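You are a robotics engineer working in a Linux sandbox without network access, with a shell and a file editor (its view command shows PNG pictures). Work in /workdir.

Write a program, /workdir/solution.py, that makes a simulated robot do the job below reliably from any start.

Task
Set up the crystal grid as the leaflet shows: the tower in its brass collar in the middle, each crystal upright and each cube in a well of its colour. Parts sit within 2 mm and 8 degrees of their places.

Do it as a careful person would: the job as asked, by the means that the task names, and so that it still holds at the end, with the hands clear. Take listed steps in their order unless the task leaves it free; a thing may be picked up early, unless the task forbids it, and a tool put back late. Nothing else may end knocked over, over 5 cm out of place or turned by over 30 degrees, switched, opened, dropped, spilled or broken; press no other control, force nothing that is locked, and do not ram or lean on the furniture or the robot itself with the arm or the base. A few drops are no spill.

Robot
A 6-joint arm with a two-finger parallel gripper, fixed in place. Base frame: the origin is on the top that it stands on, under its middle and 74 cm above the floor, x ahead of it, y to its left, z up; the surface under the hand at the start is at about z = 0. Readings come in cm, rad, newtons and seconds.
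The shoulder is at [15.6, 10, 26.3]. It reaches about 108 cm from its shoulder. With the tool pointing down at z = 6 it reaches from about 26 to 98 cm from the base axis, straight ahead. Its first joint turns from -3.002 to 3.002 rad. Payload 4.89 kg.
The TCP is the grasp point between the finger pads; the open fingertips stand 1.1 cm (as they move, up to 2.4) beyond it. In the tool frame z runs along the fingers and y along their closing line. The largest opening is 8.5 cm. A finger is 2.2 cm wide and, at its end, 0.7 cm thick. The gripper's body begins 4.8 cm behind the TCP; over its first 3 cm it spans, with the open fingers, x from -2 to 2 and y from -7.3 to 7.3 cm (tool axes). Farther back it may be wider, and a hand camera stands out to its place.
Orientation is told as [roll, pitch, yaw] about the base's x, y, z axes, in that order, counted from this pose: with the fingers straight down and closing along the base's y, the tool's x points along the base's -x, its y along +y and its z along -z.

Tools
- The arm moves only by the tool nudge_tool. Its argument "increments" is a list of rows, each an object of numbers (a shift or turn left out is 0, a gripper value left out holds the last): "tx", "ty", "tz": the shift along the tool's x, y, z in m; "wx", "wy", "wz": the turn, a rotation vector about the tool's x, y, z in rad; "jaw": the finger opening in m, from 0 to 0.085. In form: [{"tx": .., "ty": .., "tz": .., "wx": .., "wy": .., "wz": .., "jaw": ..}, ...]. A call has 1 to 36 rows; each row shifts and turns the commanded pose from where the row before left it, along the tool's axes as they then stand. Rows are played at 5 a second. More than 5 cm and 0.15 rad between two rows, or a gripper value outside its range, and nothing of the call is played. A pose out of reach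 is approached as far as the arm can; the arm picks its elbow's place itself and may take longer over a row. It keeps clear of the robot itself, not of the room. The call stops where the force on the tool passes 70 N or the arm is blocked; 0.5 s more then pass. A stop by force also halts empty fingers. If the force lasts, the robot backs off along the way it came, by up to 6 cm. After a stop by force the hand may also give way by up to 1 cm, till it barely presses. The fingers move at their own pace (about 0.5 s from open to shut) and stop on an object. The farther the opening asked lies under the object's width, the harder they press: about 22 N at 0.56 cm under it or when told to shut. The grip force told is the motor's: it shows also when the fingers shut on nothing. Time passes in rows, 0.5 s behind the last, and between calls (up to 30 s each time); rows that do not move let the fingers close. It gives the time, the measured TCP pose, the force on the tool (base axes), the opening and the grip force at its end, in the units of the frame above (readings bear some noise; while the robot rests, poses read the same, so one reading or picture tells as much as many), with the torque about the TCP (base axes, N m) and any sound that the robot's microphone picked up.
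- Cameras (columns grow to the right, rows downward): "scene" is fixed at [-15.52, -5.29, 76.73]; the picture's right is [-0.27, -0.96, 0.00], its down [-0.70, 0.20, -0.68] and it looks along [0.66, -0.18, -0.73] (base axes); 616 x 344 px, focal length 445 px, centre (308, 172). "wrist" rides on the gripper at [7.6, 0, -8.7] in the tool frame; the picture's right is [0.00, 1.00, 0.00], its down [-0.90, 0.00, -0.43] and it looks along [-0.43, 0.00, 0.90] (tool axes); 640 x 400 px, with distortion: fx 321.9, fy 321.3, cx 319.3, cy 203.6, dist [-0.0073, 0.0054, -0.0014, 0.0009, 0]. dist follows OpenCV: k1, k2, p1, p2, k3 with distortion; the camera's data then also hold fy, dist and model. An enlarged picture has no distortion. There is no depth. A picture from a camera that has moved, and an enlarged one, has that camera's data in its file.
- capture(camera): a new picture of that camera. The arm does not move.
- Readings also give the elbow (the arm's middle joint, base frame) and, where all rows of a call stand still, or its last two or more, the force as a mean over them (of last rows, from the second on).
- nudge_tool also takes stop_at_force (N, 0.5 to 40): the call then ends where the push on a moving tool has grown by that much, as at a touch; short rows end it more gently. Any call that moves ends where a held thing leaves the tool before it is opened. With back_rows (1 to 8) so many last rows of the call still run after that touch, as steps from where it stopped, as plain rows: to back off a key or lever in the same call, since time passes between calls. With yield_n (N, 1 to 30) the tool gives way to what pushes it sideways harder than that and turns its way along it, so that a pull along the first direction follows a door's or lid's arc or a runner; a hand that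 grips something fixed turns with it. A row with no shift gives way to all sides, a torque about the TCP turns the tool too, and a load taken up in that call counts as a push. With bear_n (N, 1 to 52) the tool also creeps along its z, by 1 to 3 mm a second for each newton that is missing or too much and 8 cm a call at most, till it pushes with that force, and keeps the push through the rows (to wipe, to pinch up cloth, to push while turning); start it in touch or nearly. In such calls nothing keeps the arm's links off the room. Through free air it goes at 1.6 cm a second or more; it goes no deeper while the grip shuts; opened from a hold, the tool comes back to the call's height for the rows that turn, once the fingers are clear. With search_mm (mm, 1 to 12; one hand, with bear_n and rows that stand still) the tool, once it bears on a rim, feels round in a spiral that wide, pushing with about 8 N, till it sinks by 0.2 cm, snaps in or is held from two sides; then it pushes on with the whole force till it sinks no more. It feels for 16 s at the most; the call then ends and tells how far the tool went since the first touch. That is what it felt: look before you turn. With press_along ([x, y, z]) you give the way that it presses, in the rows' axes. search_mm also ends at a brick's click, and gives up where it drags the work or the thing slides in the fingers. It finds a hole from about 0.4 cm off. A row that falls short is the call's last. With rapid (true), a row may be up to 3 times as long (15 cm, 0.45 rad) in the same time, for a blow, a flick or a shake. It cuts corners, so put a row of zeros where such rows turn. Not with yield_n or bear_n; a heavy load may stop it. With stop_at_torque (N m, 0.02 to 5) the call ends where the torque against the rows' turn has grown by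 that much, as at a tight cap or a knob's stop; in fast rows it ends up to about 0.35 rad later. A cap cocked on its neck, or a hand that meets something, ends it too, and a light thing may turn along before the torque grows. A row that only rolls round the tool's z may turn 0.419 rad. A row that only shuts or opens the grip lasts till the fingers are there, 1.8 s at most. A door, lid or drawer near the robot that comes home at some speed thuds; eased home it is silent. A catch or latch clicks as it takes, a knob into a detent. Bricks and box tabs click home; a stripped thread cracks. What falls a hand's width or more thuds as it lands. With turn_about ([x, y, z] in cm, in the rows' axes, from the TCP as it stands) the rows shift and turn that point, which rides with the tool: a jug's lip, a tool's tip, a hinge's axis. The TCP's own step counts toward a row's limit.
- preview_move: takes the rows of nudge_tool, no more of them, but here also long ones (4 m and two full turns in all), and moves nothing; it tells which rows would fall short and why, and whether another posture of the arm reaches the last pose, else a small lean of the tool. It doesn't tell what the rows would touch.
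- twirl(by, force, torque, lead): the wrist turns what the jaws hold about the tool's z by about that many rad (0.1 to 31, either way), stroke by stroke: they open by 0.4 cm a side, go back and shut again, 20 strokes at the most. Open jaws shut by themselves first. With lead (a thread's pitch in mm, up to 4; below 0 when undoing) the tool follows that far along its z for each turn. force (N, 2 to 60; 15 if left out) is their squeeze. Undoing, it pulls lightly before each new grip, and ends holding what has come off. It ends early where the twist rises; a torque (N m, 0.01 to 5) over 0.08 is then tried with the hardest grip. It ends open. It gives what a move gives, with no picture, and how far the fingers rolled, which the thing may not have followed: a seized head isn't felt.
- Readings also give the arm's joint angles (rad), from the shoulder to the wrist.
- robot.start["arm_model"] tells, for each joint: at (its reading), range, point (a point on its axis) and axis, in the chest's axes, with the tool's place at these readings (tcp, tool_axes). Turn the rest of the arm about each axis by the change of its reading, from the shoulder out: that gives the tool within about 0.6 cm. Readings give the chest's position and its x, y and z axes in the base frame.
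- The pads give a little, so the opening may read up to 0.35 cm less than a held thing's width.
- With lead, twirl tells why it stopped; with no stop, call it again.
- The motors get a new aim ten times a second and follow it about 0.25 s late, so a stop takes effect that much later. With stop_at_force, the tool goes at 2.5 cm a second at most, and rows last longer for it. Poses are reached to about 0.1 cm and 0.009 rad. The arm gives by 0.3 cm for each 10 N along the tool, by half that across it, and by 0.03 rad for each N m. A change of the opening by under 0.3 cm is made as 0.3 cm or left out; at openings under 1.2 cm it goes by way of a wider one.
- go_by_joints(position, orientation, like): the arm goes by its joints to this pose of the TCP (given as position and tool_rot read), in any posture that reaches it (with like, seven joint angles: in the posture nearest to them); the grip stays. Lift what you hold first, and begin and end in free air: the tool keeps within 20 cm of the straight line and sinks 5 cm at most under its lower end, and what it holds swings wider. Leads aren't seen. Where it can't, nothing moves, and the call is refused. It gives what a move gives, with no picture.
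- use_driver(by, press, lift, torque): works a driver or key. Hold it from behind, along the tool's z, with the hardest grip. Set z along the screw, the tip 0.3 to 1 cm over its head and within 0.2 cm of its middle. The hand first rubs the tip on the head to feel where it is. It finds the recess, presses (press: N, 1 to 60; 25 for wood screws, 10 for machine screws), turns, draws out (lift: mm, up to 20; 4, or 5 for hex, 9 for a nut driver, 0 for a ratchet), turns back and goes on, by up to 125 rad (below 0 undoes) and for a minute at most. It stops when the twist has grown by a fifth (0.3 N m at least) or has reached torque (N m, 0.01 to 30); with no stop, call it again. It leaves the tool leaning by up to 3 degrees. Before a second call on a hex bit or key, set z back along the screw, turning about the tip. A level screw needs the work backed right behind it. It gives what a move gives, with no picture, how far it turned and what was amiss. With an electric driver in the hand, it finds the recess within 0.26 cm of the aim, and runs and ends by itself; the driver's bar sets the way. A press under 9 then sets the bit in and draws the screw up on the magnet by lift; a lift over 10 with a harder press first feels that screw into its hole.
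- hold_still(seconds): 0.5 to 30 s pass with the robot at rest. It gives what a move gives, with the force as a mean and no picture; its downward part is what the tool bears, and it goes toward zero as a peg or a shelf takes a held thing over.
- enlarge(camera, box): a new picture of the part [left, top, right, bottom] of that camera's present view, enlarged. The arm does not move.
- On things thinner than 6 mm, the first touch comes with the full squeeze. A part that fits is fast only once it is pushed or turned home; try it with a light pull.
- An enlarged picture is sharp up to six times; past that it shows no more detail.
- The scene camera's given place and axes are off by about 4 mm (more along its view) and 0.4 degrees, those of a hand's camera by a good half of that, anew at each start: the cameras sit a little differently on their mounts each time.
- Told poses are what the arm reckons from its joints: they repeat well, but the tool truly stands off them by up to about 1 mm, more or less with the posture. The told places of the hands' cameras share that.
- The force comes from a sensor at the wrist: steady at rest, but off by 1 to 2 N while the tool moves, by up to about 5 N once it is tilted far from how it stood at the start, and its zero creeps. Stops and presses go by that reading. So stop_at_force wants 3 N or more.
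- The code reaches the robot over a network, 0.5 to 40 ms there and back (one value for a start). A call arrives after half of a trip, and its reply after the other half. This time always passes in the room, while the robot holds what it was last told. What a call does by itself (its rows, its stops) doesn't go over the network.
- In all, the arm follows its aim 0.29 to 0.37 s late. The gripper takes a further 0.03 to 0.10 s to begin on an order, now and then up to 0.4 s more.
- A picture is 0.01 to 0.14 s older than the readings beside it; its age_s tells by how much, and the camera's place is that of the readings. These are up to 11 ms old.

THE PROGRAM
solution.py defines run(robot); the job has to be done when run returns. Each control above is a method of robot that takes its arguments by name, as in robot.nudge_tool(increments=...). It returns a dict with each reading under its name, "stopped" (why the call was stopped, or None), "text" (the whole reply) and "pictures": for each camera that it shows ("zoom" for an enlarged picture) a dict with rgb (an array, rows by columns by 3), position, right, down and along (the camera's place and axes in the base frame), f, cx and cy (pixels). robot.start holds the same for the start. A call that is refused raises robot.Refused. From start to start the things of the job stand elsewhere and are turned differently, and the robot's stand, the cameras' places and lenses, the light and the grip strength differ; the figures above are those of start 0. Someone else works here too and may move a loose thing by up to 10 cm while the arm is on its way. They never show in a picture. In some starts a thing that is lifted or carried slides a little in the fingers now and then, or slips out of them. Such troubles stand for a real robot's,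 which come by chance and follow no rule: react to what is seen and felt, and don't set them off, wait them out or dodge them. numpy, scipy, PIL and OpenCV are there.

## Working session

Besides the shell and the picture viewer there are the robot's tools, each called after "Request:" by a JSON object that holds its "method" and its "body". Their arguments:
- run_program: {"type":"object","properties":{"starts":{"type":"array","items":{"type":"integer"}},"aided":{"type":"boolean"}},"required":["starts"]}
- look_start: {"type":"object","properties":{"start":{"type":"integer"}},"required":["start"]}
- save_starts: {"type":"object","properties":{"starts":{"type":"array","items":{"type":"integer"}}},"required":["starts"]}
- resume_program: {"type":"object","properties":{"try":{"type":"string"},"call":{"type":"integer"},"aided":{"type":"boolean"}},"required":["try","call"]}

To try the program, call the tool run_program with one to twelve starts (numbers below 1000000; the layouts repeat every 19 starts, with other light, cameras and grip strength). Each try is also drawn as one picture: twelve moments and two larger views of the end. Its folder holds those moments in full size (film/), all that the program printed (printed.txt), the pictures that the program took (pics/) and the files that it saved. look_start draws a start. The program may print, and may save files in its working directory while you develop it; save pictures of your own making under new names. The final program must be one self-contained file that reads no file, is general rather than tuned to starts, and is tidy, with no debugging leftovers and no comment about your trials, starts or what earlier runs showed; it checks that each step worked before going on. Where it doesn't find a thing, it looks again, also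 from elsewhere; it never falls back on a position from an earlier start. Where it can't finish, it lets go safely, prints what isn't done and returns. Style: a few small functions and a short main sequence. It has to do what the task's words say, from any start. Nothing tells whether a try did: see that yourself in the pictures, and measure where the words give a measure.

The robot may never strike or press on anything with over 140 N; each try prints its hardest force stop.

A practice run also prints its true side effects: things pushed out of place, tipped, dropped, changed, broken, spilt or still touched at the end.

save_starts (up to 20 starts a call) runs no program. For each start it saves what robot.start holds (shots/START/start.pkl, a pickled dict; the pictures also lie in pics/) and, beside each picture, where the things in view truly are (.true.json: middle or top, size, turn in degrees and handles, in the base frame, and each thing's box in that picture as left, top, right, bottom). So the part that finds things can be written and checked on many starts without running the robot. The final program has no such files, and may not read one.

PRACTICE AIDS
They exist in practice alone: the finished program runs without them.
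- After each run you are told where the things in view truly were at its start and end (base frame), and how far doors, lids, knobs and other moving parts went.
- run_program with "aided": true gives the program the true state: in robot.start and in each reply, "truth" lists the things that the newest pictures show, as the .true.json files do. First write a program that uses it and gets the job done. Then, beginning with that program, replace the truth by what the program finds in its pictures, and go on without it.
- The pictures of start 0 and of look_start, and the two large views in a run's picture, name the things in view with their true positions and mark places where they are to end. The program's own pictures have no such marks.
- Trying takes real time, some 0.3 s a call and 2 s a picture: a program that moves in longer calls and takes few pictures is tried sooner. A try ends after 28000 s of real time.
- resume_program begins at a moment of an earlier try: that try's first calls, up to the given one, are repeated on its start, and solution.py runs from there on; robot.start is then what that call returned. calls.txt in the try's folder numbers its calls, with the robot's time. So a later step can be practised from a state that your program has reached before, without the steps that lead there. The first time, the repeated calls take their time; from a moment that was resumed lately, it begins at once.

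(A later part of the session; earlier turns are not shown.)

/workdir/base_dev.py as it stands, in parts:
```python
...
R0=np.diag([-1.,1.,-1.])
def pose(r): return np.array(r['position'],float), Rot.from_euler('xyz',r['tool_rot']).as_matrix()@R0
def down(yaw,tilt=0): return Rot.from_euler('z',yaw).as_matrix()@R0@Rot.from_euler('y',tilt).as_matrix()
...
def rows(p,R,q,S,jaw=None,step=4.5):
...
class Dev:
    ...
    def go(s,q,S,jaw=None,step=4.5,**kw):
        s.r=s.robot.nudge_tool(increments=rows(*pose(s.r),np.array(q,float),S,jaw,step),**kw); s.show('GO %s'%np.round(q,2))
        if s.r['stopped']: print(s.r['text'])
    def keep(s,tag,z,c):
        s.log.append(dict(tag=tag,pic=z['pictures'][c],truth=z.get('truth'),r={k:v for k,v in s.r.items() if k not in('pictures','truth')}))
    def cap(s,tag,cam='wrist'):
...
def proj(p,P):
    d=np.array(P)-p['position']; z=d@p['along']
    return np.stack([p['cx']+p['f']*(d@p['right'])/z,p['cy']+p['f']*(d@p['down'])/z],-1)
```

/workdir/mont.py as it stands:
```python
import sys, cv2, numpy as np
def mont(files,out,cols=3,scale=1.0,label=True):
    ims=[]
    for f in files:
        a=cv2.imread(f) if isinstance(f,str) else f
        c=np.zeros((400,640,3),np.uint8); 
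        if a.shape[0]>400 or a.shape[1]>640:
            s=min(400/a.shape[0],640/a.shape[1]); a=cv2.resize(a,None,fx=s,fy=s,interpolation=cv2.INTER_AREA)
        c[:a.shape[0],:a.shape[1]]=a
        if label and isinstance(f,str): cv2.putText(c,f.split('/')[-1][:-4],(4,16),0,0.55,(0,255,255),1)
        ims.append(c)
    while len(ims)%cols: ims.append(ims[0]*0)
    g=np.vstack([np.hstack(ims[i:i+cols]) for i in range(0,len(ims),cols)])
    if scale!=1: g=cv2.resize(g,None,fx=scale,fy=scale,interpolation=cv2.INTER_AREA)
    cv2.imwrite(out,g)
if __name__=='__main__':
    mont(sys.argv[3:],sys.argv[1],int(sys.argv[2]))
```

View /workdir/view/m1.png

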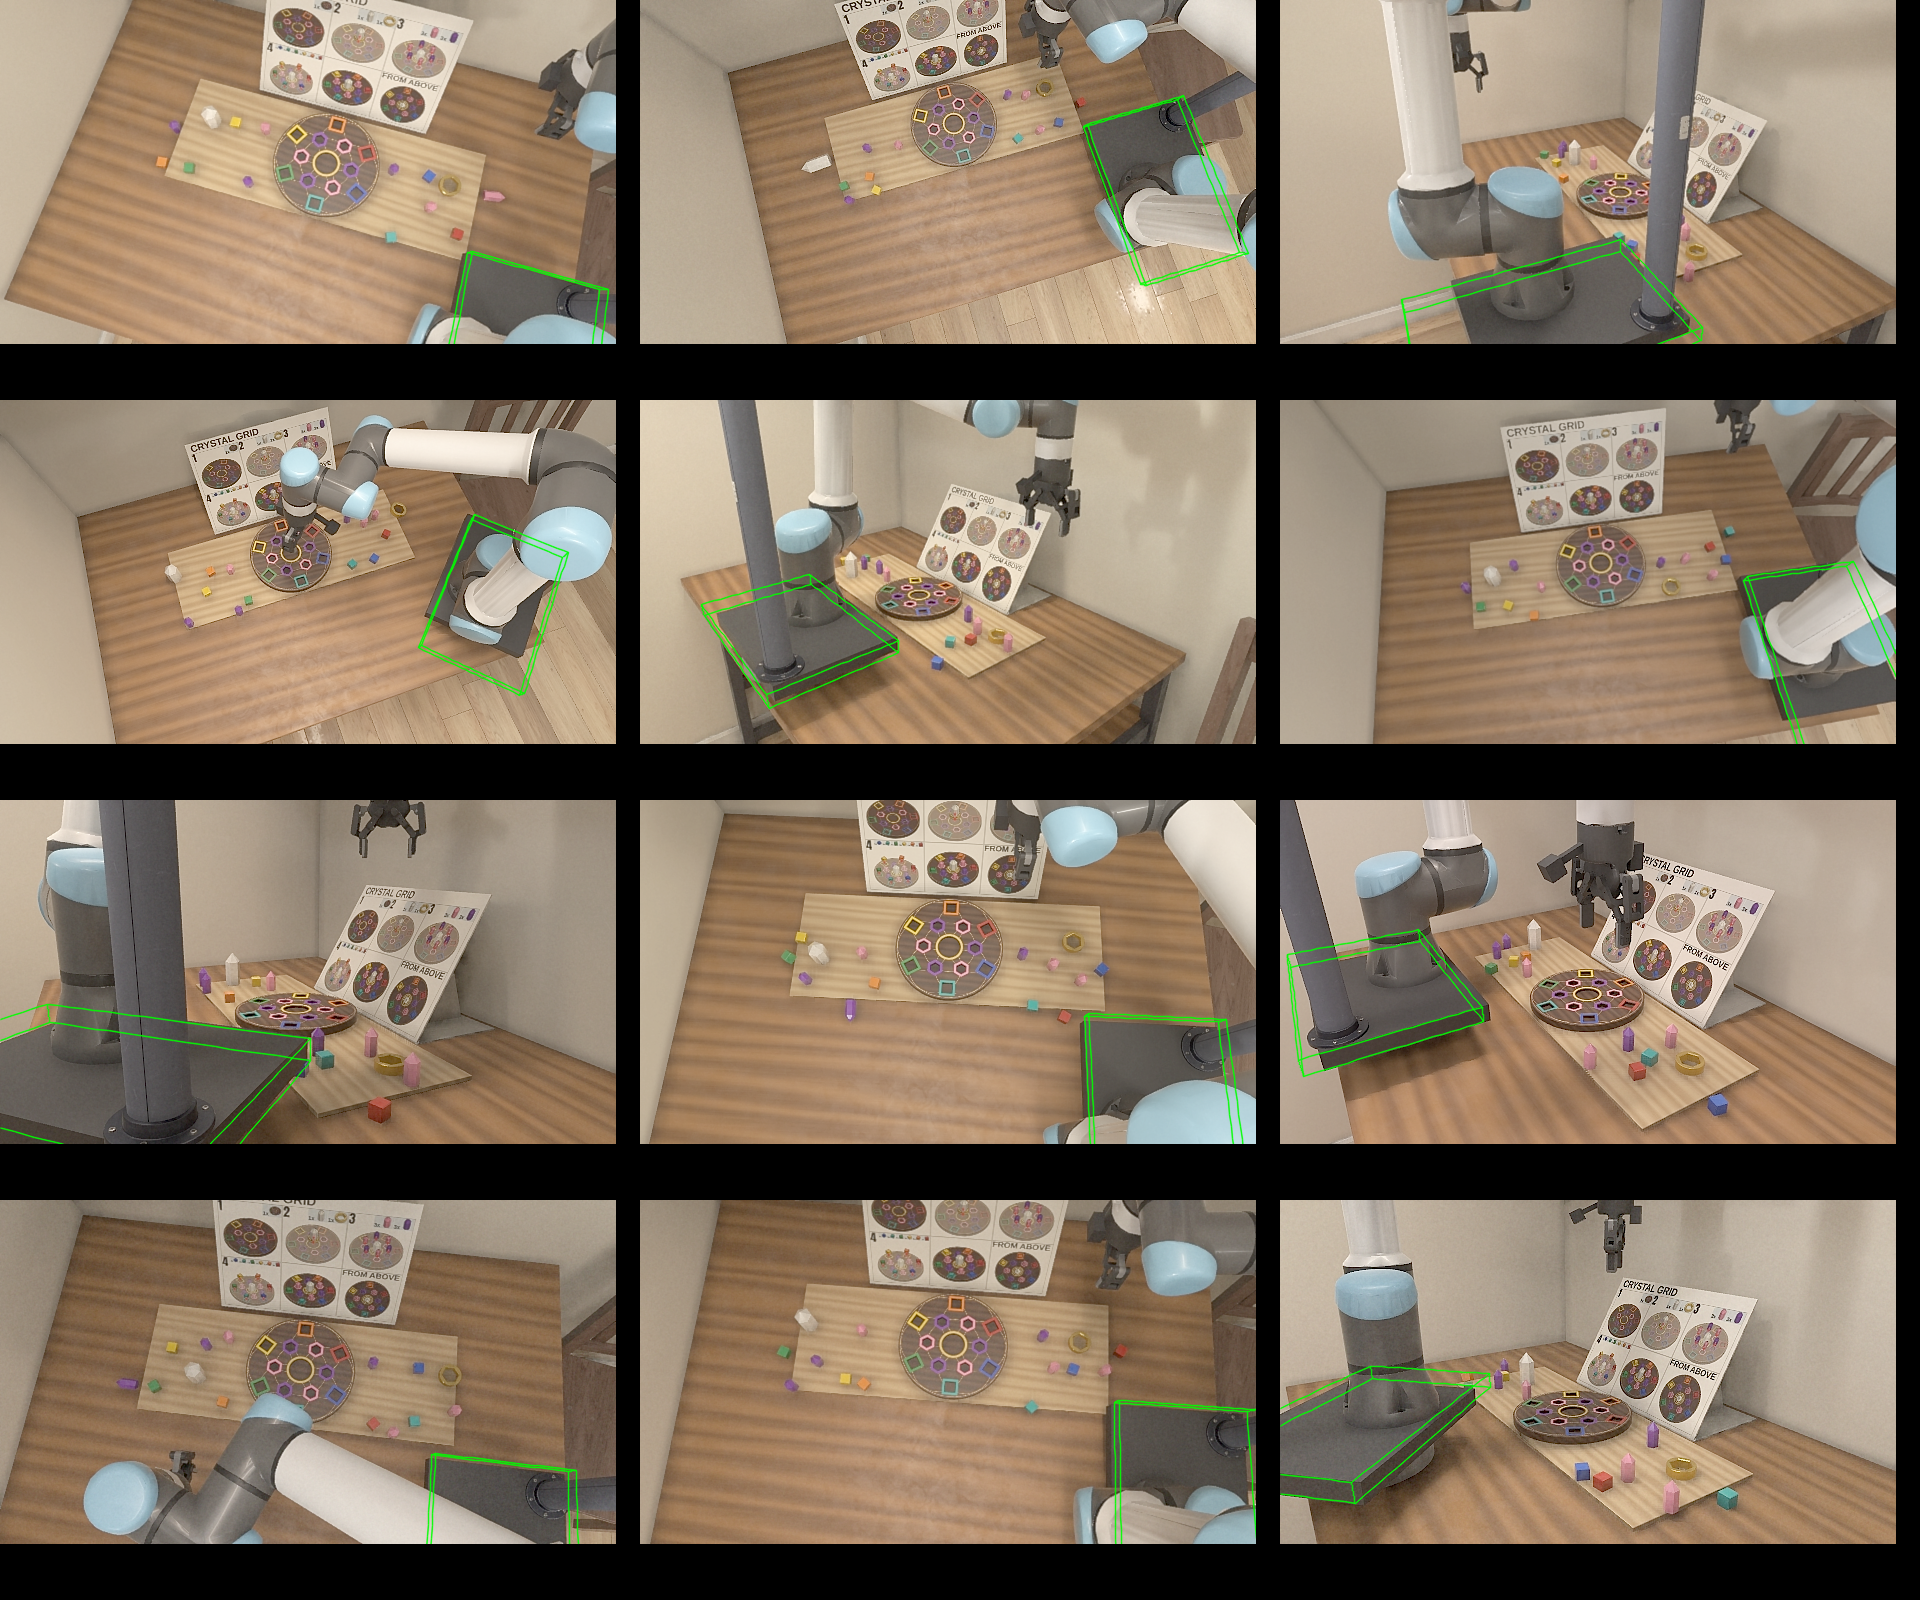

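```bash
cd /workdir; cat > meas1.py <<'E'
import pickle,cv2,numpy as np
from base_dev import *
from mont import mont
def bp(p,uv,z):
    d=p['along']+p['right']*(uv[0]-p['cx'])/p['f']+p['down']*(uv[1]-p['cy'])/p['f']
    return p['position']+d*(z-p['position'][2])/d[2]
L=pickle.load(open('runs/003_start13/log.pkl','rb'))
p=L[4]['pic']
for z in (9,10): print(bp(p,(1007-640,640-400),z),bp(p,(1279-640,610-400),z),bp(p,(1025-640,799-400),z),bp(p,(1210-640,650-400),z))
p=pickle.load(open('shots/13/start.pkl','rb'))['pictures']['scene']
for z in (9,10): print(bp(p,(209,205),z),bp(p,(43,254),z),bp(p,(152,148),z))
out=[]
for i in range(4):
    p=L[i]['pic'];r=L[i]['r'];q,R=pose(r)
    im=(255*(p['rgb'][...,::-1]/255.)**0.5).astype(np.uint8)
    # resample onto the tool plane
    ax=1 if i<3 else 0
    a,b=np.meshgrid(np.arange(-11,11,0.025),np.arange(-19,4,0.025))
    P=q+a[...,None]*R[:,ax]+b[...,None]*R[:,2]
    uv=proj(p,P).astype(np.float32)
    g=cv2.remap(im,uv[...,0],uv[...,1],cv2.INTER_CUBIC)
    for k in range(-10,11,2):
        cv2.line(g,(int((k+11)*40),0),(int((k+11)*40),920),(0,255,0),1);cv2.putText(g,str(k),(int((k+11)*40),14),0,.5,(0,255,255))
    for k in range(-18,4,2):
        cv2.line(g,(0,int((k+19)*40)),(880,int((k+19)*40)),(0,255,0),1);cv2.putText(g,str(k),(0,int((k+19)*40)),0,.5,(0,255,255))
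    out.append(g)
cv2.imwrite('view/m1.png',np.vstack([np.hstack(out[:2]),np.hstack(out[2:])]))
E
python3 meas1.py
```

```text
[ 14.99540846 -21.36749723   9.        ] [-10.99535634 -21.33578042   9.        ] [14.64657075  1.48366724  9.        ] [ -5.17942959 -17.67784715   9.        ]
[ 15.06412946 -21.9071785   10.        ] [-10.03562523 -21.876549    10.        ] [14.72725054  0.16060699 10.        ] [ -4.4190789  -18.34401626  10.        ]
[ 15.83233182 -20.31697184   9.        ] [-10.89419506 -20.6683138    9.        ] [14.28489667 11.20212189  9.        ]
[ 15.28610985 -21.97287092  10.        ] [-10.80603472 -22.3158734   10.        ] [13.7754047   8.79808386 10.        ]
```

View /workdir/view/m1.png

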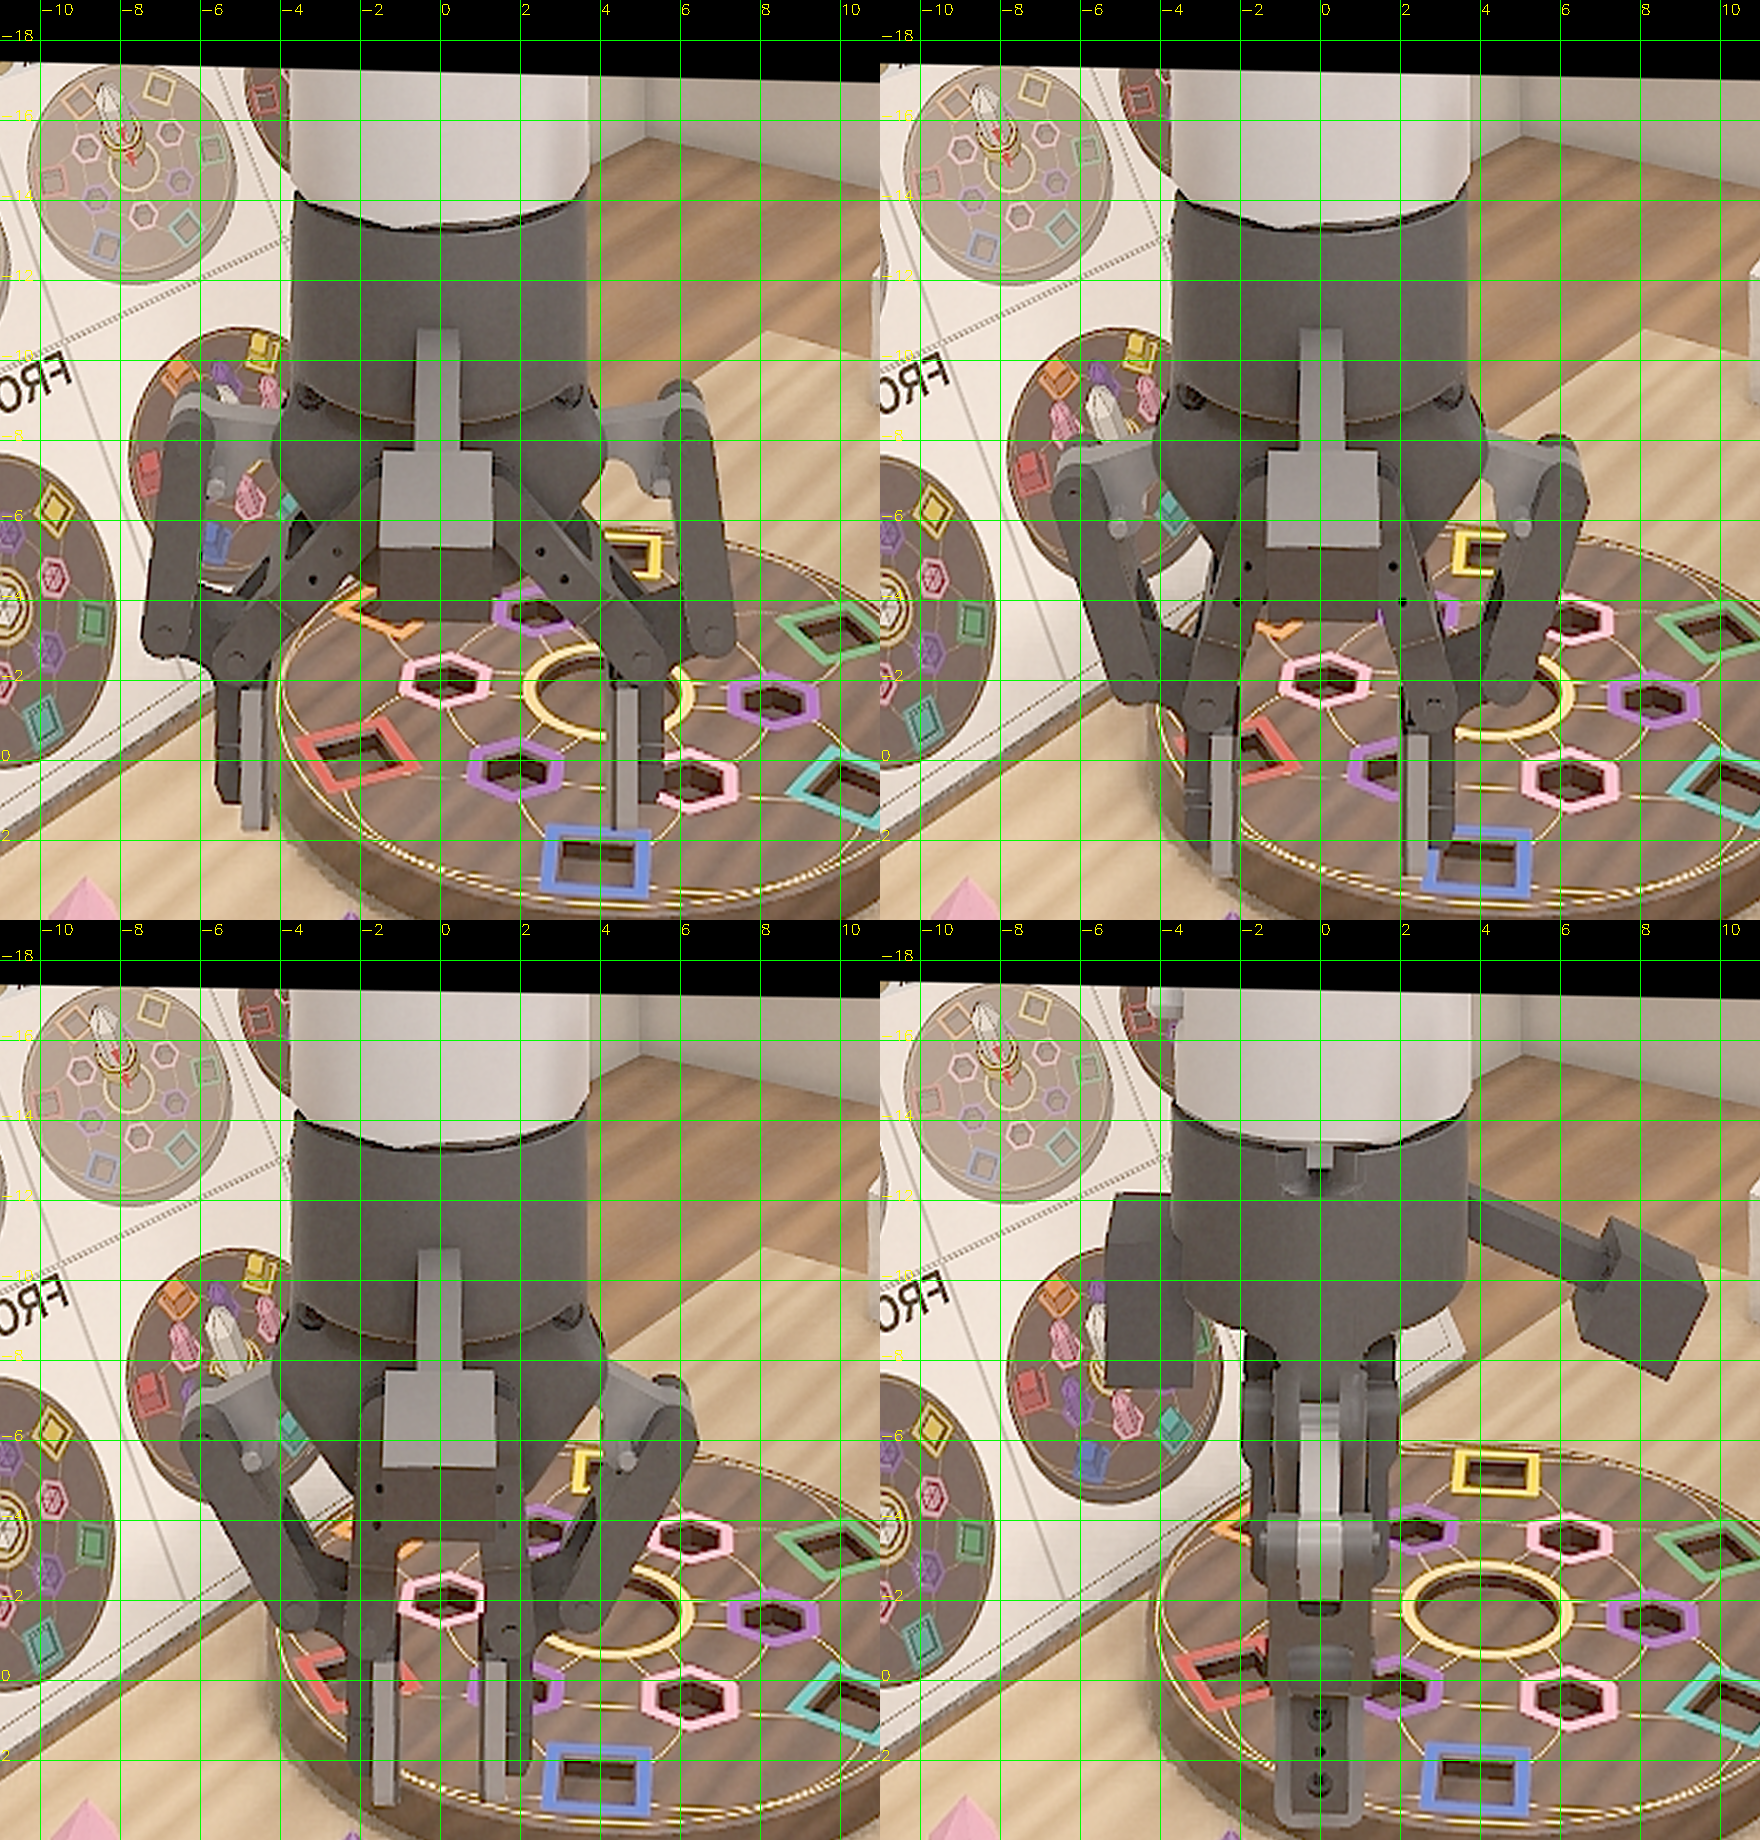

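```bash
cd /workdir; cat >> base_dev.py <<'E'
def ik(p,R):
    W=p-24.2*R[:,2]-[6,0,26.3]; rho=np.hypot(W[0],W[1])
    q1=np.arctan2(W[1],W[0])-np.arcsin(min(1,13.4/rho)); u=np.array([np.cos(q1),np.sin(q1),0]); n=np.array([-u[1],u[0],0])
    a=np.cross(R[:,2],n);a/=np.linalg.norm(a); w=W-10*a; s,h=w@u,w[2]; D=np.hypot(s,h)
    c=(D*D-42.5**2-39.2**2)/(2*42.5*39.2)
    q3=np.arccos(np.clip(c,-1,1)); q2=np.pi/2-np.arctan2(h,s)-np.arctan2(39.2*np.sin(q3),42.5+39.2*np.cos(q3))
    return dict(q1=q1,q2=q2,q3=q3,D=D,q6=np.arctan2(a@R[:,1],-a@R[:,0]),q5=np.arccos(-n@R[:,2]),rho=rho)
def row(p,R,q,S):
    t=R.T@(np.array(q)-p)/100; w=Rot.from_matrix(R.T@S).as_rotvec()
    return dict(zip(('tx','ty','tz','wx','wy','wz'),map(float,[*t,*w])))
E
cat base_dev.py > solution.py; cat >> solution.py <<'E'
def run(robot):
    d=Dev(robot)
    rng=np.random.default_rng(0)
    # commanded pose tracking
    p,R=pose(d.r); 
    for i in range(14):
        q=np.array([42,-36,20.])+rng.normal(size=3)*[5,2,1.5]*(1 if i%2==0 else 0.1)+(0 if i%2==0 else p-[42,-36,20.]); S=down(rng.normal()*0.3-0.5,rng.normal()*0.1) if i%2==0 else R
        d.r=robot.nudge_tool(increments=rows(p,R,q,S,0.035)); p,R=q,S
        m,M=pose(d.r); e1=(np.round(m-p,2),np.round(Rot.from_matrix(M@R.T).as_rotvec(),3))
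        d.r=robot.hold_still(seconds=0.5); m,M=pose(d.r)
        print('err',*e1,'then',np.round(m-p,2),np.round(Rot.from_matrix(M@R.T).as_rotvec(),3))
    d.go([30,-36,20],down(-1.0))
    p,R=pose(d.r); res=[]
    t0=time.time()
    for z in (2.7,14):
      for y in (-24,-27,-30,-34,-38,-44):
        for x in (4,7,10,13,17,21):
            if x<16 and y>-26: continue
            a=np.arctan2(y+22,x-15) if x>15 else -np.pi/2
            S=down(a+np.pi if z<5 else a); 
            if ik(np.array([x,y,z]),S)['q6']**2>2.9**2: S=down(a)
            h=np.array([x+6,y-6,max(z,14.)]); q=np.array([x,y,z])
            S1=down(np.arctan2(-S[1,0],-S[0,0]))
            r=robot.preview_move(increments=[row(p,R,h,S),row(h,S,[x,y,max(z,8)],S),row(np.array([x,y,max(z,8.)]),S,q,S)])
            print(x,y,z,{k:round(float(v),2) for k,v in ik(q,S).items()},r['text'][:170])
    print(time.time()-t0)
    d.go([40,-20,20],down(-0.5)); p,R=pose(d.r)
    for x in (18,20,22,24,26,28,30):
      for yaw in (0,1.57):
        q=np.array([x,-8,2.7]);S=down(yaw);h=np.array([40,-8,2.7])
        r=robot.preview_move(increments=[row(p,R,h,S),row(h,S,q,S)])
        print(q,yaw,{k:round(float(v),2) for k,v in ik(q,S).items()},r['text'][:170])
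    for x in (88,90,92,94,96,98):
        q=np.array([x,-20,2.7]);S=down(0)
        r=robot.preview_move(increments=[row(p,R,q,S)])
        print(q,{k:round(float(v),2) for k,v in ik(q,S).items()},r['text'][:170])
E
```

```text
(no output)
```

Request:
{"method": "run_program", "body": {"starts": [11]}}

```text
start 11: the program ran to its end; ended at 35 s after 114 calls; force stops 0; side effects: none; picture: runs/004_start11/film.png
truly, at the start (base frame, cm): brass collar middle [14.5, -42.0, 1.7], turned -180.0 degrees; white quartz tower middle [73.0, -35.4, 5.1], turned -165.0 degrees; purple crystal point middle [26.5, -38.1, 3.4], turned -14.0 degrees; pink crystal point middle [19.6, -35.9, 3.4], turned -23.0 degrees; purple crystal point middle [75.7, -29.7, 3.4], turned -132.0 degrees; pink crystal point middle [63.5, -36.5, 3.4], turned 102.0 degrees; purple crystal point middle [65.1, -23.1, 1.0], turned -88.0 degrees; pink crystal point middle [13.3, -32.5, 3.4], turned 40.0 degrees; red stone cube middle [16.9, -24.0, 1.1], turned 52.0 degrees; orange stone cube middle [60.0, -29.6, 2.0], turned 171.0 degrees; yellow stone cube middle [78.2, -39.7, 2.0], turned -95.0 degrees; green stone cube middle [80.7, -35.1, 1.6], turned 56.0 degrees; teal stone cube middle [24.2, -26.1, 2.0], turned -95.0 degrees; blue stone cube middle [8.3, -35.4, 2.0], turned 139.0 degrees; crystal grid leaflet middle [43.5, -63.0, 13.3], turned -180.0 degrees; crystal grid plate middle [43.5, -39.0, 1.8], turned -180.0 degrees
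truly, at the end (base frame, cm): brass collar middle [14.5, -42.0, 1.7], turned -180.0 degrees; white quartz tower middle [73.0, -35.4, 5.1], turned -165.0 degrees; purple crystal point middle [26.5, -38.1, 3.4], turned -14.0 degrees; pink crystal point middle [19.6, -35.9, 3.4], turned -23.0 degrees; purple crystal point middle [75.7, -29.7, 3.4], turned -132.0 degrees; pink crystal point middle [63.5, -36.5, 3.4], turned 102.0 degrees; purple crystal point middle [65.1, -23.1, 1.0], turned -88.0 degrees; orange stone cube middle [60.0, -29.6, 2.0], turned 171.0 degrees; yellow stone cube middle [78.2, -39.7, 2.0], turned -95.0 degrees; green stone cube middle [80.7, -35.1, 1.6], turned 56.0 degrees; teal stone cube middle [24.2, -26.1, 2.0], turned -95.0 degrees; crystal grid plate middle [43.5, -39.0, 1.8], turned -180.0 degrees; crystal grid board middle [43.5, -39.0, 0.5], turned -180.0 degrees; crystal grid leaflet middle [43.5, -63.0, 13.3], turned -180.0 degrees
 of the arm reaches the last pose)
[26.  -8.   2.7] 0 {'q1': -1.05, 'q2': 0.48, 'q3': 2.99, 'D': 6.89, 'q6': -1.05, 'q5': 1.57, 'rho': 21.54} would fall short: row 2 (row 2: the arm would meet the robot's body; short by 7.2 cm and 0.0 rad; another posture of the arm reaches the last pose)
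[26.  -8.   2.7] 1.57 {'q1': -1.05, 'q2': 0.48, 'q3': 2.99, 'D': 6.89, 'q6': -2.62, 'q5': 1.57, 'rho': 21.54} would fall short: row 2 (row 2: the arm would meet the robot's body; short by 7.2 cm and 0.0 rad; another posture of the arm reaches the last pose)
[28.  -8.   2.7] 0 {'q1': -0.96, 'q2': 0.4, 'q3': 2.93, 'D': 9.21, 'q6': -0.96, 'q5': 1.57, 'rho': 23.41} would fall short: row 2 (row 2: the arm would meet the robot's body; short by 5.3 cm and 0.0 rad; another posture of the arm reaches the last pose)
[28.  -8.   2.7] 1.57 {'q1': -0.96, 'q2': 0.4, 'q3': 2.93, 'D': 9.21, 'q6': -2.53, 'q5': 1.57, 'rho': 23.41} would fall short: row 2 (row 2: the arm would meet the robot's body; short by 5.3 cm and 0.0 rad; another posture of the arm reaches the last pose)
[30.  -8.   2.7] 0 {'q1': -0.88, 'q2': 0.37, 'q3': 2.87, 'D': 11.47, 'q6': -0.88, 'q5': 1.57, 'rho': 25.3} would fall short: row 2 (row 2: the arm would meet the robot's body; short by 3.3 cm and 0.0 rad; another posture of the arm reaches the last pose)
[30.  -8.   2.7] 1.57 {'q1': -0.88, 'q2': 0.37, 'q3': 2.87, 'D': 11.47, 'q6': -2.45, 'q5': 1.57, 'rho': 25.3} would fall short: row 2 (row 2: the arm would meet the robot's body; short by 3.3 cm and 0.0 rad; another posture of the arm reaches the last pose)
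[ 88.  -20.    2.7] {'q1': -0.4, 'q2': 1.13, 'q3': 0.91, 'D': 73.34, 'q6': -0.4, 'q5': 1.57, 'rho': 84.4} every row is in reach
[ 90.  -20.    2.7] {'q1': -0.39, 'q2': 1.18, 'q3': 0.8, 'D': 75.3, 'q6': -0.39, 'q5': 1.57, 'rho': 86.35} every row is in reach
[ 92.  -20.    2.7] {'q1': -0.38, 'q2': 1.25, 'q3': 0.66, 'D': 77.27, 'q6': -0.38, 'q5': 1.57, 'rho': 88.29} every row is in reach
[ 94.  -20.    2.7] {'q1': -0.37, 'q2': 1.33, 'q3': 0.49, 'D': 79.25, 'q6': -0.37, 'q5': 1.57, 'rho': 90.24} every row is in reach
[ 96.  -20.    2.7] {'q1': -0.36, 'q2': 1.46, 'q3': 0.22, 'D': 81.22, 'q6': -0.36, 'q5': 1.57, 'rho': 92.2} every row is in reach
[ 98.  -20.    2.7] {'q1': -0.36, 'q2': 1.56, 'q3': 0.0, 'D': 83.19, 'q6': -0.36, 'q5': 1.57, 'rho': 94.15} would fall short: row 1 (row 1: joint 3 at its end (1 is at the shoulder); short by 1.5 cm and 0.017 rad; no clear posture reaches the last pose from here; it does with t
```

```bash
cd /workdir; cat runs/004*/printed.txt | sed "s/'//g; s/would fall short/WFS/" | cut -c1-210
```

```text
err [-0.01 -0.05  0.06] [ 0.001  0.002 -0.004] then [ 0.   -0.05  0.03] [ 0.003  0.001 -0.004]
err [ 0.01 -0.1  -0.02] [ 0.003  0.001 -0.004] then [ 0.02 -0.1  -0.03] [ 0.003  0.001 -0.004]
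err [0.01 0.02 0.02] [ 0.001 -0.002  0.001] then [-0.    0.02  0.02] [-0.001 -0.001  0.001]
err [ 0.04 -0.05  0.06] [-0.001 -0.001  0.001] then [ 0.04 -0.05  0.05] [-0.001 -0.001  0.001]
err [-0.04 -0.01  0.04] [-0.002  0.001 -0.002] then [-0.04 -0.01  0.03] [-0.002  0.001 -0.003]
err [ 0.03 -0.03  0.02] [-0.002  0.001 -0.003] then [ 0.02 -0.03  0.03] [-0.002  0.001 -0.003]
err [-0.02 -0.07  0.02] [ 0.001 -0.002 -0.004] then [-0.03 -0.07  0.03] [ 0.001 -0.005 -0.002]
err [-0.01 -0.09 -0.03] [ 0.001 -0.005 -0.002] then [-0.01 -0.08 -0.05] [ 0.001 -0.005 -0.002]
err [-0.   -0.03  0.03] [ 0.001 -0.003 -0.   ] then [ 0.01 -0.03  0.03] [-0.    -0.001 -0.003]
err [-0.02 -0.09 -0.03] [ 0.002 -0.001 -0.002] then [-0.02 -0.1  -0.02] [-0.    -0.001 -0.003]
err [-0.01  0.    0.04] [-0.003 -0.005 -0.005] then [-0.   -0.01  0.03] [-0.003 -0.003 -0.005]
err [-0.02  0.01  0.01] [-0.003 -0.003 -0.005] then [ 0.   -0.01  0.01] [-0.003 -0.003 -0.005]
err [ 0.05 -0.01 -0.01] [-0.     0.004 -0.002] then [ 0.02 -0.04  0.  ] [0. 0. 0.]
err [ 0.02 -0.07  0.07] [0. 0. 0.] then [ 0.03 -0.07  0.07] [0. 0. 0.]
GO [ 30 -36  20] 32.1 [29.93, -35.98, 19.95] [0.004, -0.003, -1.002] F [1.1, -0.4, 0.3] w 3.49 0.0  [-1.3, 0.012, 0.0, 2.239, 2.255, 1.567, -0.3]
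17 -24 2.7 {q1: -1.67, q2: 0.36, q3: 2.84, D: 12.76, q6: 2.25, q5: 1.57, rho: 26.4} WFS: row 2, 3 (row 2: the arm would meet the robots body; short by 0.9 cm and 0.0 rad; no clear posture reaches the last pose 
21 -24 2.7 {q1: -1.51, q2: 0.36, q3: 2.78, D: 14.94, q6: 1.96, q5: 1.57, rho: 28.3} every row is in reach
4 -27 2.7 {q1: -2.16, q2: 0.36, q3: 2.82, D: 13.54, q6: 2.55, q5: 1.57, rho: 27.07} WFS: row 1, 2, 3 (row 1: joint 6 at its end (1 is at the shoulder); short by 2.5 cm and 0.297 rad; no clear posture reaches th
7 -27 2.7 {q1: -2.05, q2: 0.36, q3: 2.82, D: 13.47, q6: 2.66, q5: 1.57, rho: 27.02} WFS: row 1, 2, 3 (row 1: joint 6 at its end (1 is at the shoulder); short by 1.7 cm and 0.227 rad; no clear posture reaches th
10 -27 2.7 {q1: -1.94, q2: 0.36, q3: 2.81, D: 13.79, q6: 2.78, q5: 1.57, rho: 27.29} WFS: row 1, 2, 3 (row 1: joint 6 at its end (1 is at the shoulder); short by 1.0 cm and 0.157 rad; no clear posture reaches t
13 -27 2.7 {q1: -1.82, q2: 0.36, q3: 2.79, D: 14.48, q6: 2.89, q5: 1.57, rho: 27.89} WFS: row 1, 2, 3 (row 1: joint 6 at its end (1 is at the shoulder); short by 0.5 cm and 0.07 rad; another posture of the arm 
17 -27 2.7 {q1: -1.66, q2: 0.36, q3: 2.76, D: 15.9, q6: 2.67, q5: 1.57, rho: 29.15} WFS: row 1, 2, 3 (row 1: joint 6 at its end (1 is at the shoulder); short by 1.2 cm and 0.314 rad; another posture of the arm 
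21 -27 2.7 {q1: -1.51, q2: 0.36, q3: 2.71, D: 17.84, q6: 2.32, q5: 1.57, rho: 30.89} every row is in reach
4 -30 2.7 {q1: -2.1, q2: 0.36, q3: 2.73, D: 16.93, q6: 2.61, q5: 1.57, rho: 30.07} WFS: row 1, 2, 3 (row 1: joint 6 at its end (1 is at the shoulder); short by 2.4 cm and 0.279 rad; no clear posture reaches the
7 -30 2.7 {q1: -2.0, q2: 0.36, q3: 2.73, D: 16.87, q6: 2.71, q5: 1.57, rho: 30.02} WFS: row 1, 2, 3 (row 1: joint 6 at its end (1 is at the shoulder); short by 1.6 cm and 0.209 rad; no clear posture reaches the
10 -30 2.7 {q1: -1.9, q2: 0.36, q3: 2.73, D: 17.15, q6: 2.82, q5: 1.57, rho: 30.27} WFS: row 1, 2, 3 (row 1: joint 6 at its end (1 is at the shoulder); short by 0.9 cm and 0.14 rad; another posture of the arm r
13 -30 2.7 {q1: -1.79, q2: 0.36, q3: 2.71, D: 17.75, q6: -0.22, q5: 1.57, rho: 30.81} every row is in reach
17 -30 2.7 {q1: -1.65, q2: 0.37, q3: 2.68, D: 19.02, q6: 2.82, q5: 1.57, rho: 31.95} WFS: row 1, 2, 3 (row 1: joint 6 at its end (1 is at the shoulder); short by 0.8 cm and 0.192 rad; another posture of the arm
21 -30 2.7 {q1: -1.52, q2: 0.38, q3: 2.63, D: 20.76, q6: 2.55, q5: 1.57, rho: 33.54} every row is in reach
4 -34 2.7 {q1: -2.03, q2: 0.38, q3: 2.62, D: 21.32, q6: 2.68, q5: 1.57, rho: 34.06} WFS: row 1, 2, 3 (row 1: joint 6 at its end (1 is at the shoulder); short by 2.2 cm and 0.262 rad; no clear posture reaches th
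7 -34 2.7 {q1: -1.95, q2: 0.38, q3: 2.62, D: 21.27, q6: 2.77, q5: 1.57, rho: 34.01} WFS: row 1, 2, 3 (row 1: joint 6 at its end (1 is at the shoulder); short by 1.6 cm and 0.192 rad; another posture of the arm 
10 -34 2.7 {q1: -1.86, q2: 0.38, q3: 2.61, D: 21.51, q6: 2.86, q5: 1.57, rho: 34.23} WFS: row 1, 2, 3 (row 1: joint 6 at its end (1 is at the shoulder); short by 0.9 cm and 0.14 rad; another posture of the arm 
13 -34 2.7 {q1: -1.76, q2: 0.39, q3: 2.6, D: 22.03, q6: -0.19, q5: 1.57, rho: 34.71} every row is in reach
17 -34 2.7 {q1: -1.64, q2: 0.4, q3: 2.57, D: 23.14, q6: -0.24, q5: 1.57, rho: 35.74} every row is in reach
21 -34 2.7 {q1: -1.52, q2: 0.41, q3: 2.53, D: 24.67, q6: 2.72, q5: 1.57, rho: 37.16} WFS: row 1, 2, 3 (row 1: joint 6 at its end (1 is at the shoulder); short by 0.9 cm and 0.349 rad; another posture of the arm
4 -38 2.7 {q1: -1.98, q2: 0.42, q3: 2.51, D: 25.62, q6: 2.73, q5: 1.57, rho: 38.05} WFS: row 1, 2, 3 (row 1: joint 6 at its end (1 is at the shoulder); short by 2.3 cm and 0.244 rad; another posture of the arm 
7 -38 2.7 {q1: -1.9, q2: 0.42, q3: 2.51, D: 25.58, q6: 2.81, q5: 1.57, rho: 38.01} WFS: row 1, 2, 3 (row 1: joint 6 at its end (1 is at the shoulder); short by 1.5 cm and 0.192 rad; another posture of the arm r
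10 -38 2.7 {q1: -1.82, q2: 0.42, q3: 2.5, D: 25.79, q6: 2.89, q5: 1.57, rho: 38.21} WFS: row 1, 2, 3 (row 1: joint 6 at its end (1 is at the shoulder); short by 1.0 cm and 0.14 rad; another posture of the arm r
13 -38 2.7 {q1: -1.74, q2: 0.42, q3: 2.49, D: 26.25, q6: -0.17, q5: 1.57, rho: 38.64} every row is in reach
17 -38 2.7 {q1: -1.63, q2: 0.43, q3: 2.47, D: 27.23, q6: -0.19, q5: 1.57, rho: 39.56} every row is in reach
21 -38 2.7 {q1: -1.53, q2: 0.44, q3: 2.43, D: 28.6, q6: 2.82, q5: 1.57, rho: 40.85} WFS: row 1, 2, 3 (row 1: joint 6 at its end (1 is at the shoulder); short by 1.0 cm and 0.244 rad; another posture of the arm 
4 -44 2.7 {q1: -1.93, q2: 0.48, q3: 2.34, D: 31.96, q6: 2.79, q5: 1.57, rho: 44.05} WFS: row 1, 2, 3 (row 1: joint 6 at its end (1 is at the shoulder); short by 2.3 cm and 0.227 rad; another posture of the arm 
7 -44 2.7 {q1: -1.86, q2: 0.48, q3: 2.34, D: 31.93, q6: 2.85, q5: 1.57, rho: 44.01} WFS: row 1, 2, 3 (row 1: joint 6 at its end (1 is at the shoulder); short by 1.7 cm and 0.175 rad; another posture of the arm 
10 -44 2.7 {q1: -1.79, q2: 0.48, q3: 2.34, D: 32.11, q6: -0.22, q5: 1.57, rho: 44.18} every row is in reach
13 -44 2.7 {q1: -1.72, q2: 0.48, q3: 2.33, D: 32.5, q6: -0.15, q5: 1.57, rho: 44.55} every row is in reach
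17 -44 2.7 {q1: -1.63, q2: 0.49, q3: 2.3, D: 33.33, q6: -0.15, q5: 1.57, rho: 45.35} every row is in reach
21 -44 2.7 {q1: -1.53, q2: 0.5, q3: 2.27, D: 34.52, q6: -0.23, q5: 1.57, rho: 46.49} every row is in reach
17 -24 14 {q1: -1.67, q2: -0.35, q3: 2.72, D: 17.44, q6: -0.89, q5: 1.57, rho: 26.4} every row is in reach
21 -24 14 {q1: -1.51, q2: -0.27, q3: 2.68, D: 19.09, q6: -1.18, q5: 1.57, rho: 28.3} every row is in reach
4 -27 14 {q1: -2.16, q2: -0.32, q3: 2.7, D: 18.02, q6: -0.59, q5: 1.57, rho: 27.07} WFS: row 2, 3 (row 2: the arm would meet the robots body; short by 6.8 cm and 0.0 rad; no clear posture reaches the last pose 
7 -27 14 {q1: -2.05, q2: -0.33, q3: 2.71, D: 17.97, q6: -0.48, q5: 1.57, rho: 27.02} every row is in reach
10 -27 14 {q1: -1.94, q2: -0.31, q3: 2.7, D: 18.21, q6: -0.37, q5: 1.57, rho: 27.29} every row is in reach
13 -27 14 {q1: -1.82, q2: -0.29, q3: 2.69, D: 18.73, q6: -0.25, q5: 1.57, rho: 27.89} every row is in reach
17 -27 14 {q1: -1.66, q2: -0.24, q3: 2.66, D: 19.85, q6: -0.47, q5: 1.57, rho: 29.15} every row is in reach
21 -27 14 {q1: -1.51, q2: -0.18, q3: 2.62, D: 21.44, q6: -0.82, q5: 1.57, rho: 30.89} every row is in reach
4 -30 14 {q1: -2.1, q2: -0.21, q3: 2.64, D: 20.68, q6: -0.53, q5: 1.57, rho: 30.07} WFS: row 2, 3 (row 2: the arm would meet the robots body; short by 8.0 cm and 0.0 rad; no clear posture reaches the last pose 
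7 -30 14 {q1: -2.0, q2: -0.21, q3: 2.64, D: 20.64, q6: -0.43, q5: 1.57, rho: 30.02} WFS: row 2, 3 (row 2: the arm would meet the robots body; short by 2.5 cm and 0.0 rad; no clear posture reaches the last pose 
10 -30 14 {q1: -1.9, q2: -0.2, q3: 2.63, D: 20.86, q6: -0.33, q5: 1.57, rho: 30.27} every row is in reach
13 -30 14 {q1: -1.79, q2: -0.18, q3: 2.62, D: 21.36, q6: -0.22, q5: 1.57, rho: 30.81} every row is in reach
17 -30 14 {q1: -1.65, q2: -0.14, q3: 2.59, D: 22.43, q6: -0.33, q5: 1.57, rho: 31.95} every row is in reach
21 -30 14 {q1: -1.52, q2: -0.09, q3: 2.55, D: 23.92, q6: -0.59, q5: 1.57, rho: 33.54} every row is in reach
4 -34 14 {q1: -2.03, q2: -0.08, q3: 2.54, D: 24.41, q6: -0.46, q5: 1.57, rho: 34.06} WFS: row 2, 3 (row 2: the arm would meet the robots body; short by 6.5 cm and 0.0 rad; no clear posture reaches the last pose
7 -34 14 {q1: -1.95, q2: -0.08, q3: 2.54, D: 24.37, q6: -0.38, q5: 1.57, rho: 34.01} WFS: row 2, 3 (row 2: the arm would meet the robots body; short by 3.5 cm and 0.0 rad; no clear posture reaches the last pose
10 -34 14 {q1: -1.86, q2: -0.07, q3: 2.54, D: 24.58, q6: -0.29, q5: 1.57, rho: 34.23} every row is in reach
13 -34 14 {q1: -1.76, q2: -0.06, q3: 2.52, D: 25.03, q6: -0.19, q5: 1.57, rho: 34.71} every row is in reach
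17 -34 14 {q1: -1.64, q2: -0.03, q3: 2.5, D: 26.01, q6: -0.24, q5: 1.57, rho: 35.74} every row is in reach
21 -34 14 {q1: -1.52, q2: 0.0, q3: 2.46, D: 27.38, q6: -0.42, q5: 1.57, rho: 37.16} every row is in reach
4 -38 14 {q1: -1.98, q2: 0.03, q3: 2.44, D: 28.24, q6: -0.41, q5: 1.57, rho: 38.05} WFS: row 2, 3 (row 2: the arm would meet the robots body; short by 3.8 cm and 0.0 rad; no clear posture reaches the last pose 
7 -38 14 {q1: -1.9, q2: 0.02, q3: 2.44, D: 28.21, q6: -0.33, q5: 1.57, rho: 38.01} WFS: row 2, 3 (row 2: the arm would meet the robots body; short by 1.6 cm and 0.0 rad; no clear posture reaches the last pose f
10 -38 14 {q1: -1.82, q2: 0.03, q3: 2.44, D: 28.4, q6: -0.25, q5: 1.57, rho: 38.21} every row is in reach
13 -38 14 {q1: -1.74, q2: 0.04, q3: 2.43, D: 28.81, q6: -0.17, q5: 1.57, rho: 38.64} every row is in reach
17 -38 14 {q1: -1.63, q2: 0.06, q3: 2.4, D: 29.71, q6: -0.19, q5: 1.57, rho: 39.56} every row is in reach
21 -38 14 {q1: -1.53, q2: 0.09, q3: 2.37, D: 30.97, q6: -0.32, q5: 1.57, rho: 40.85} every row is in reach
4 -44 14 {q1: -1.93, q2: 0.16, q3: 2.28, D: 34.1, q6: -0.35, q5: 1.57, rho: 44.05} every row is in reach
7 -44 14 {q1: -1.86, q2: 0.16, q3: 2.28, D: 34.07, q6: -0.29, q5: 1.57, rho: 44.01} every row is in reach
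10 -44 14 {q1: -1.79, q2: 0.16, q3: 2.28, D: 34.24, q6: -0.22, q5: 1.57, rho: 44.18} every row is in reach
13 -44 14 {q1: -1.72, q2: 0.17, q3: 2.27, D: 34.6, q6: -0.15, q5: 1.57, rho: 44.55} every row is in reach
17 -44 14 {q1: -1.63, q2: 0.19, q3: 2.25, D: 35.39, q6: -0.15, q5: 1.57, rho: 45.35} every row is in reach
21 -44 14 {q1: -1.53, q2: 0.21, q3: 2.22, D: 36.51, q6: -0.23, q5: 1.57, rho: 46.49} every row is in reach
11.693471431732178
GO [ 40 -20  20] 35.0 [40.02, -19.95, 19.92] [-0.009, 0.004, -0.498] F [0.3, -0.1, 0.0] w 3.49 0.0  [-0.871, -0.08, 0.0, 2.327, 2.248, 1.58, -0.374]
[18.  -8.   2.7] 0 {q1: -1.78, q2: -2.2, q3: 3.06, D: 4.71, q6: -1.78, q5: 1.57, rho: 14.42} WFS: row 2 (row 2: the arm would meet the robots body; short by 15.3 cm and 0.0 rad; no clear posture reaches the las
[18.  -8.   2.7] 1.57 {q1: -1.78, q2: -2.2, q3: 3.06, D: 4.71, q6: 2.93, q5: 1.57, rho: 14.42} WFS: row 2 (row 2: the arm would meet the robots body; short by 15.3 cm and 0.0 rad; no clear posture reaches the l
[20.  -8.   2.7] 0 {q1: -1.5, q2: -1.04, q3: 3.14, D: 1.19, q6: -1.5, q5: 1.57, rho: 16.12} WFS: row 2 (row 2: the arm would meet the robots body; short by 13.3 cm and 0.0 rad; no clear posture reaches the last
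[20.  -8.   2.7] 1.57 {q1: -1.5, q2: -1.04, q3: 3.14, D: 1.19, q6: -3.07, q5: 1.57, rho: 16.12} WFS: row 2 (row 2: the arm would meet the robots body; short by 13.3 cm and 0.0 rad; no clear posture reaches the 
[22.  -8.   2.7] 0 {q1: -1.31, q2: 1.26, q3: 3.14, D: 1.95, q6: -1.31, q5: 1.57, rho: 17.89} WFS: row 2 (row 2: the arm would meet the robots body; short by 11.3 cm and 0.0 rad; no clear posture reaches the las
[22.  -8.   2.7] 1.57 {q1: -1.31, q2: 1.26, q3: 3.14, D: 1.95, q6: -2.88, q5: 1.57, rho: 17.89} WFS: row 2 (row 2: the arm would meet the robots body; short by 11.3 cm and 0.0 rad; no clear posture reaches the 
[24.  -8.   2.7] 0 {q1: -1.17, q2: 0.73, q3: 3.07, D: 4.48, q6: -1.17, q5: 1.57, rho: 19.7} WFS: row 2 (row 2: the arm would meet the robots body; short by 9.3 cm and 0.0 rad; another posture of the arm reaches
[24.  -8.   2.7] 1.57 {q1: -1.17, q2: 0.73, q3: 3.07, D: 4.48, q6: -2.74, q5: 1.57, rho: 19.7} WFS: row 2 (row 2: the arm would meet the robots body; short by 9.3 cm and 0.0 rad; another posture of the arm reac
[26.  -8.   2.7] 0 {q1: -1.05, q2: 0.48, q3: 2.99, D: 6.89, q6: -1.05, q5: 1.57, rho: 21.54} WFS: row 2 (row 2: the arm would meet the robots body; short by 7.2 cm and 0.0 rad; another posture of the arm reache
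[26.  -8.   2.7] 1.57 {q1: -1.05, q2: 0.48, q3: 2.99, D: 6.89, q6: -2.62, q5: 1.57, rho: 21.54} WFS: row 2 (row 2: the arm would meet the robots body; short by 7.2 cm and 0.0 rad; another posture of the arm rea
[28.  -8.   2.7] 0 {q1: -0.96, q2: 0.4, q3: 2.93, D: 9.21, q6: -0.96, q5: 1.57, rho: 23.41} WFS: row 2 (row 2: the arm would meet the robots body; short by 5.3 cm and 0.0 rad; another posture of the arm reaches
[28.  -8.   2.7] 1.57 {q1: -0.96, q2: 0.4, q3: 2.93, D: 9.21, q6: -2.53, q5: 1.57, rho: 23.41} WFS: row 2 (row 2: the arm would meet the robots body; short by 5.3 cm and 0.0 rad; another posture of the arm reac
[30.  -8.   2.7] 0 {q1: -0.88, q2: 0.37, q3: 2.87, D: 11.47, q6: -0.88, q5: 1.57, rho: 25.3} WFS: row 2 (row 2: the arm would meet the robots body; short by 3.3 cm and 0.0 rad; another posture of the arm reache
[30.  -8.   2.7] 1.57 {q1: -0.88, q2: 0.37, q3: 2.87, D: 11.47, q6: -2.45, q5: 1.57, rho: 25.3} WFS: row 2 (row 2: the arm would meet the robots body; short by 3.3 cm and 0.0 rad; another posture of the arm rea
[ 88.  -20.    2.7] {q1: -0.4, q2: 1.13, q3: 0.91, D: 73.34, q6: -0.4, q5: 1.57, rho: 84.4} every row is in reach
[ 90.  -20.    2.7] {q1: -0.39, q2: 1.18, q3: 0.8, D: 75.3, q6: -0.39, q5: 1.57, rho: 86.35} every row is in reach
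[ 92.  -20.    2.7] {q1: -0.38, q2: 1.25, q3: 0.66, D: 77.27, q6: -0.38, q5: 1.57, rho: 88.29} every row is in reach
[ 94.  -20.    2.7] {q1: -0.37, q2: 1.33, q3: 0.49, D: 79.25, q6: -0.37, q5: 1.57, rho: 90.24} every row is in reach
[ 96.  -20.    2.7] {q1: -0.36, q2: 1.46, q3: 0.22, D: 81.22, q6: -0.36, q5: 1.57, rho: 92.2} every row is in reach
[ 98.  -20.    2.7] {q1: -0.36, q2: 1.56, q3: 0.0, D: 83.19, q6: -0.36, q5: 1.57, rho: 94.15} WFS: row 1 (row 1: joint 3 at its end (1 is at the shoulder); short by 1.5 cm and 0.017 rad; no clear posture reache
```

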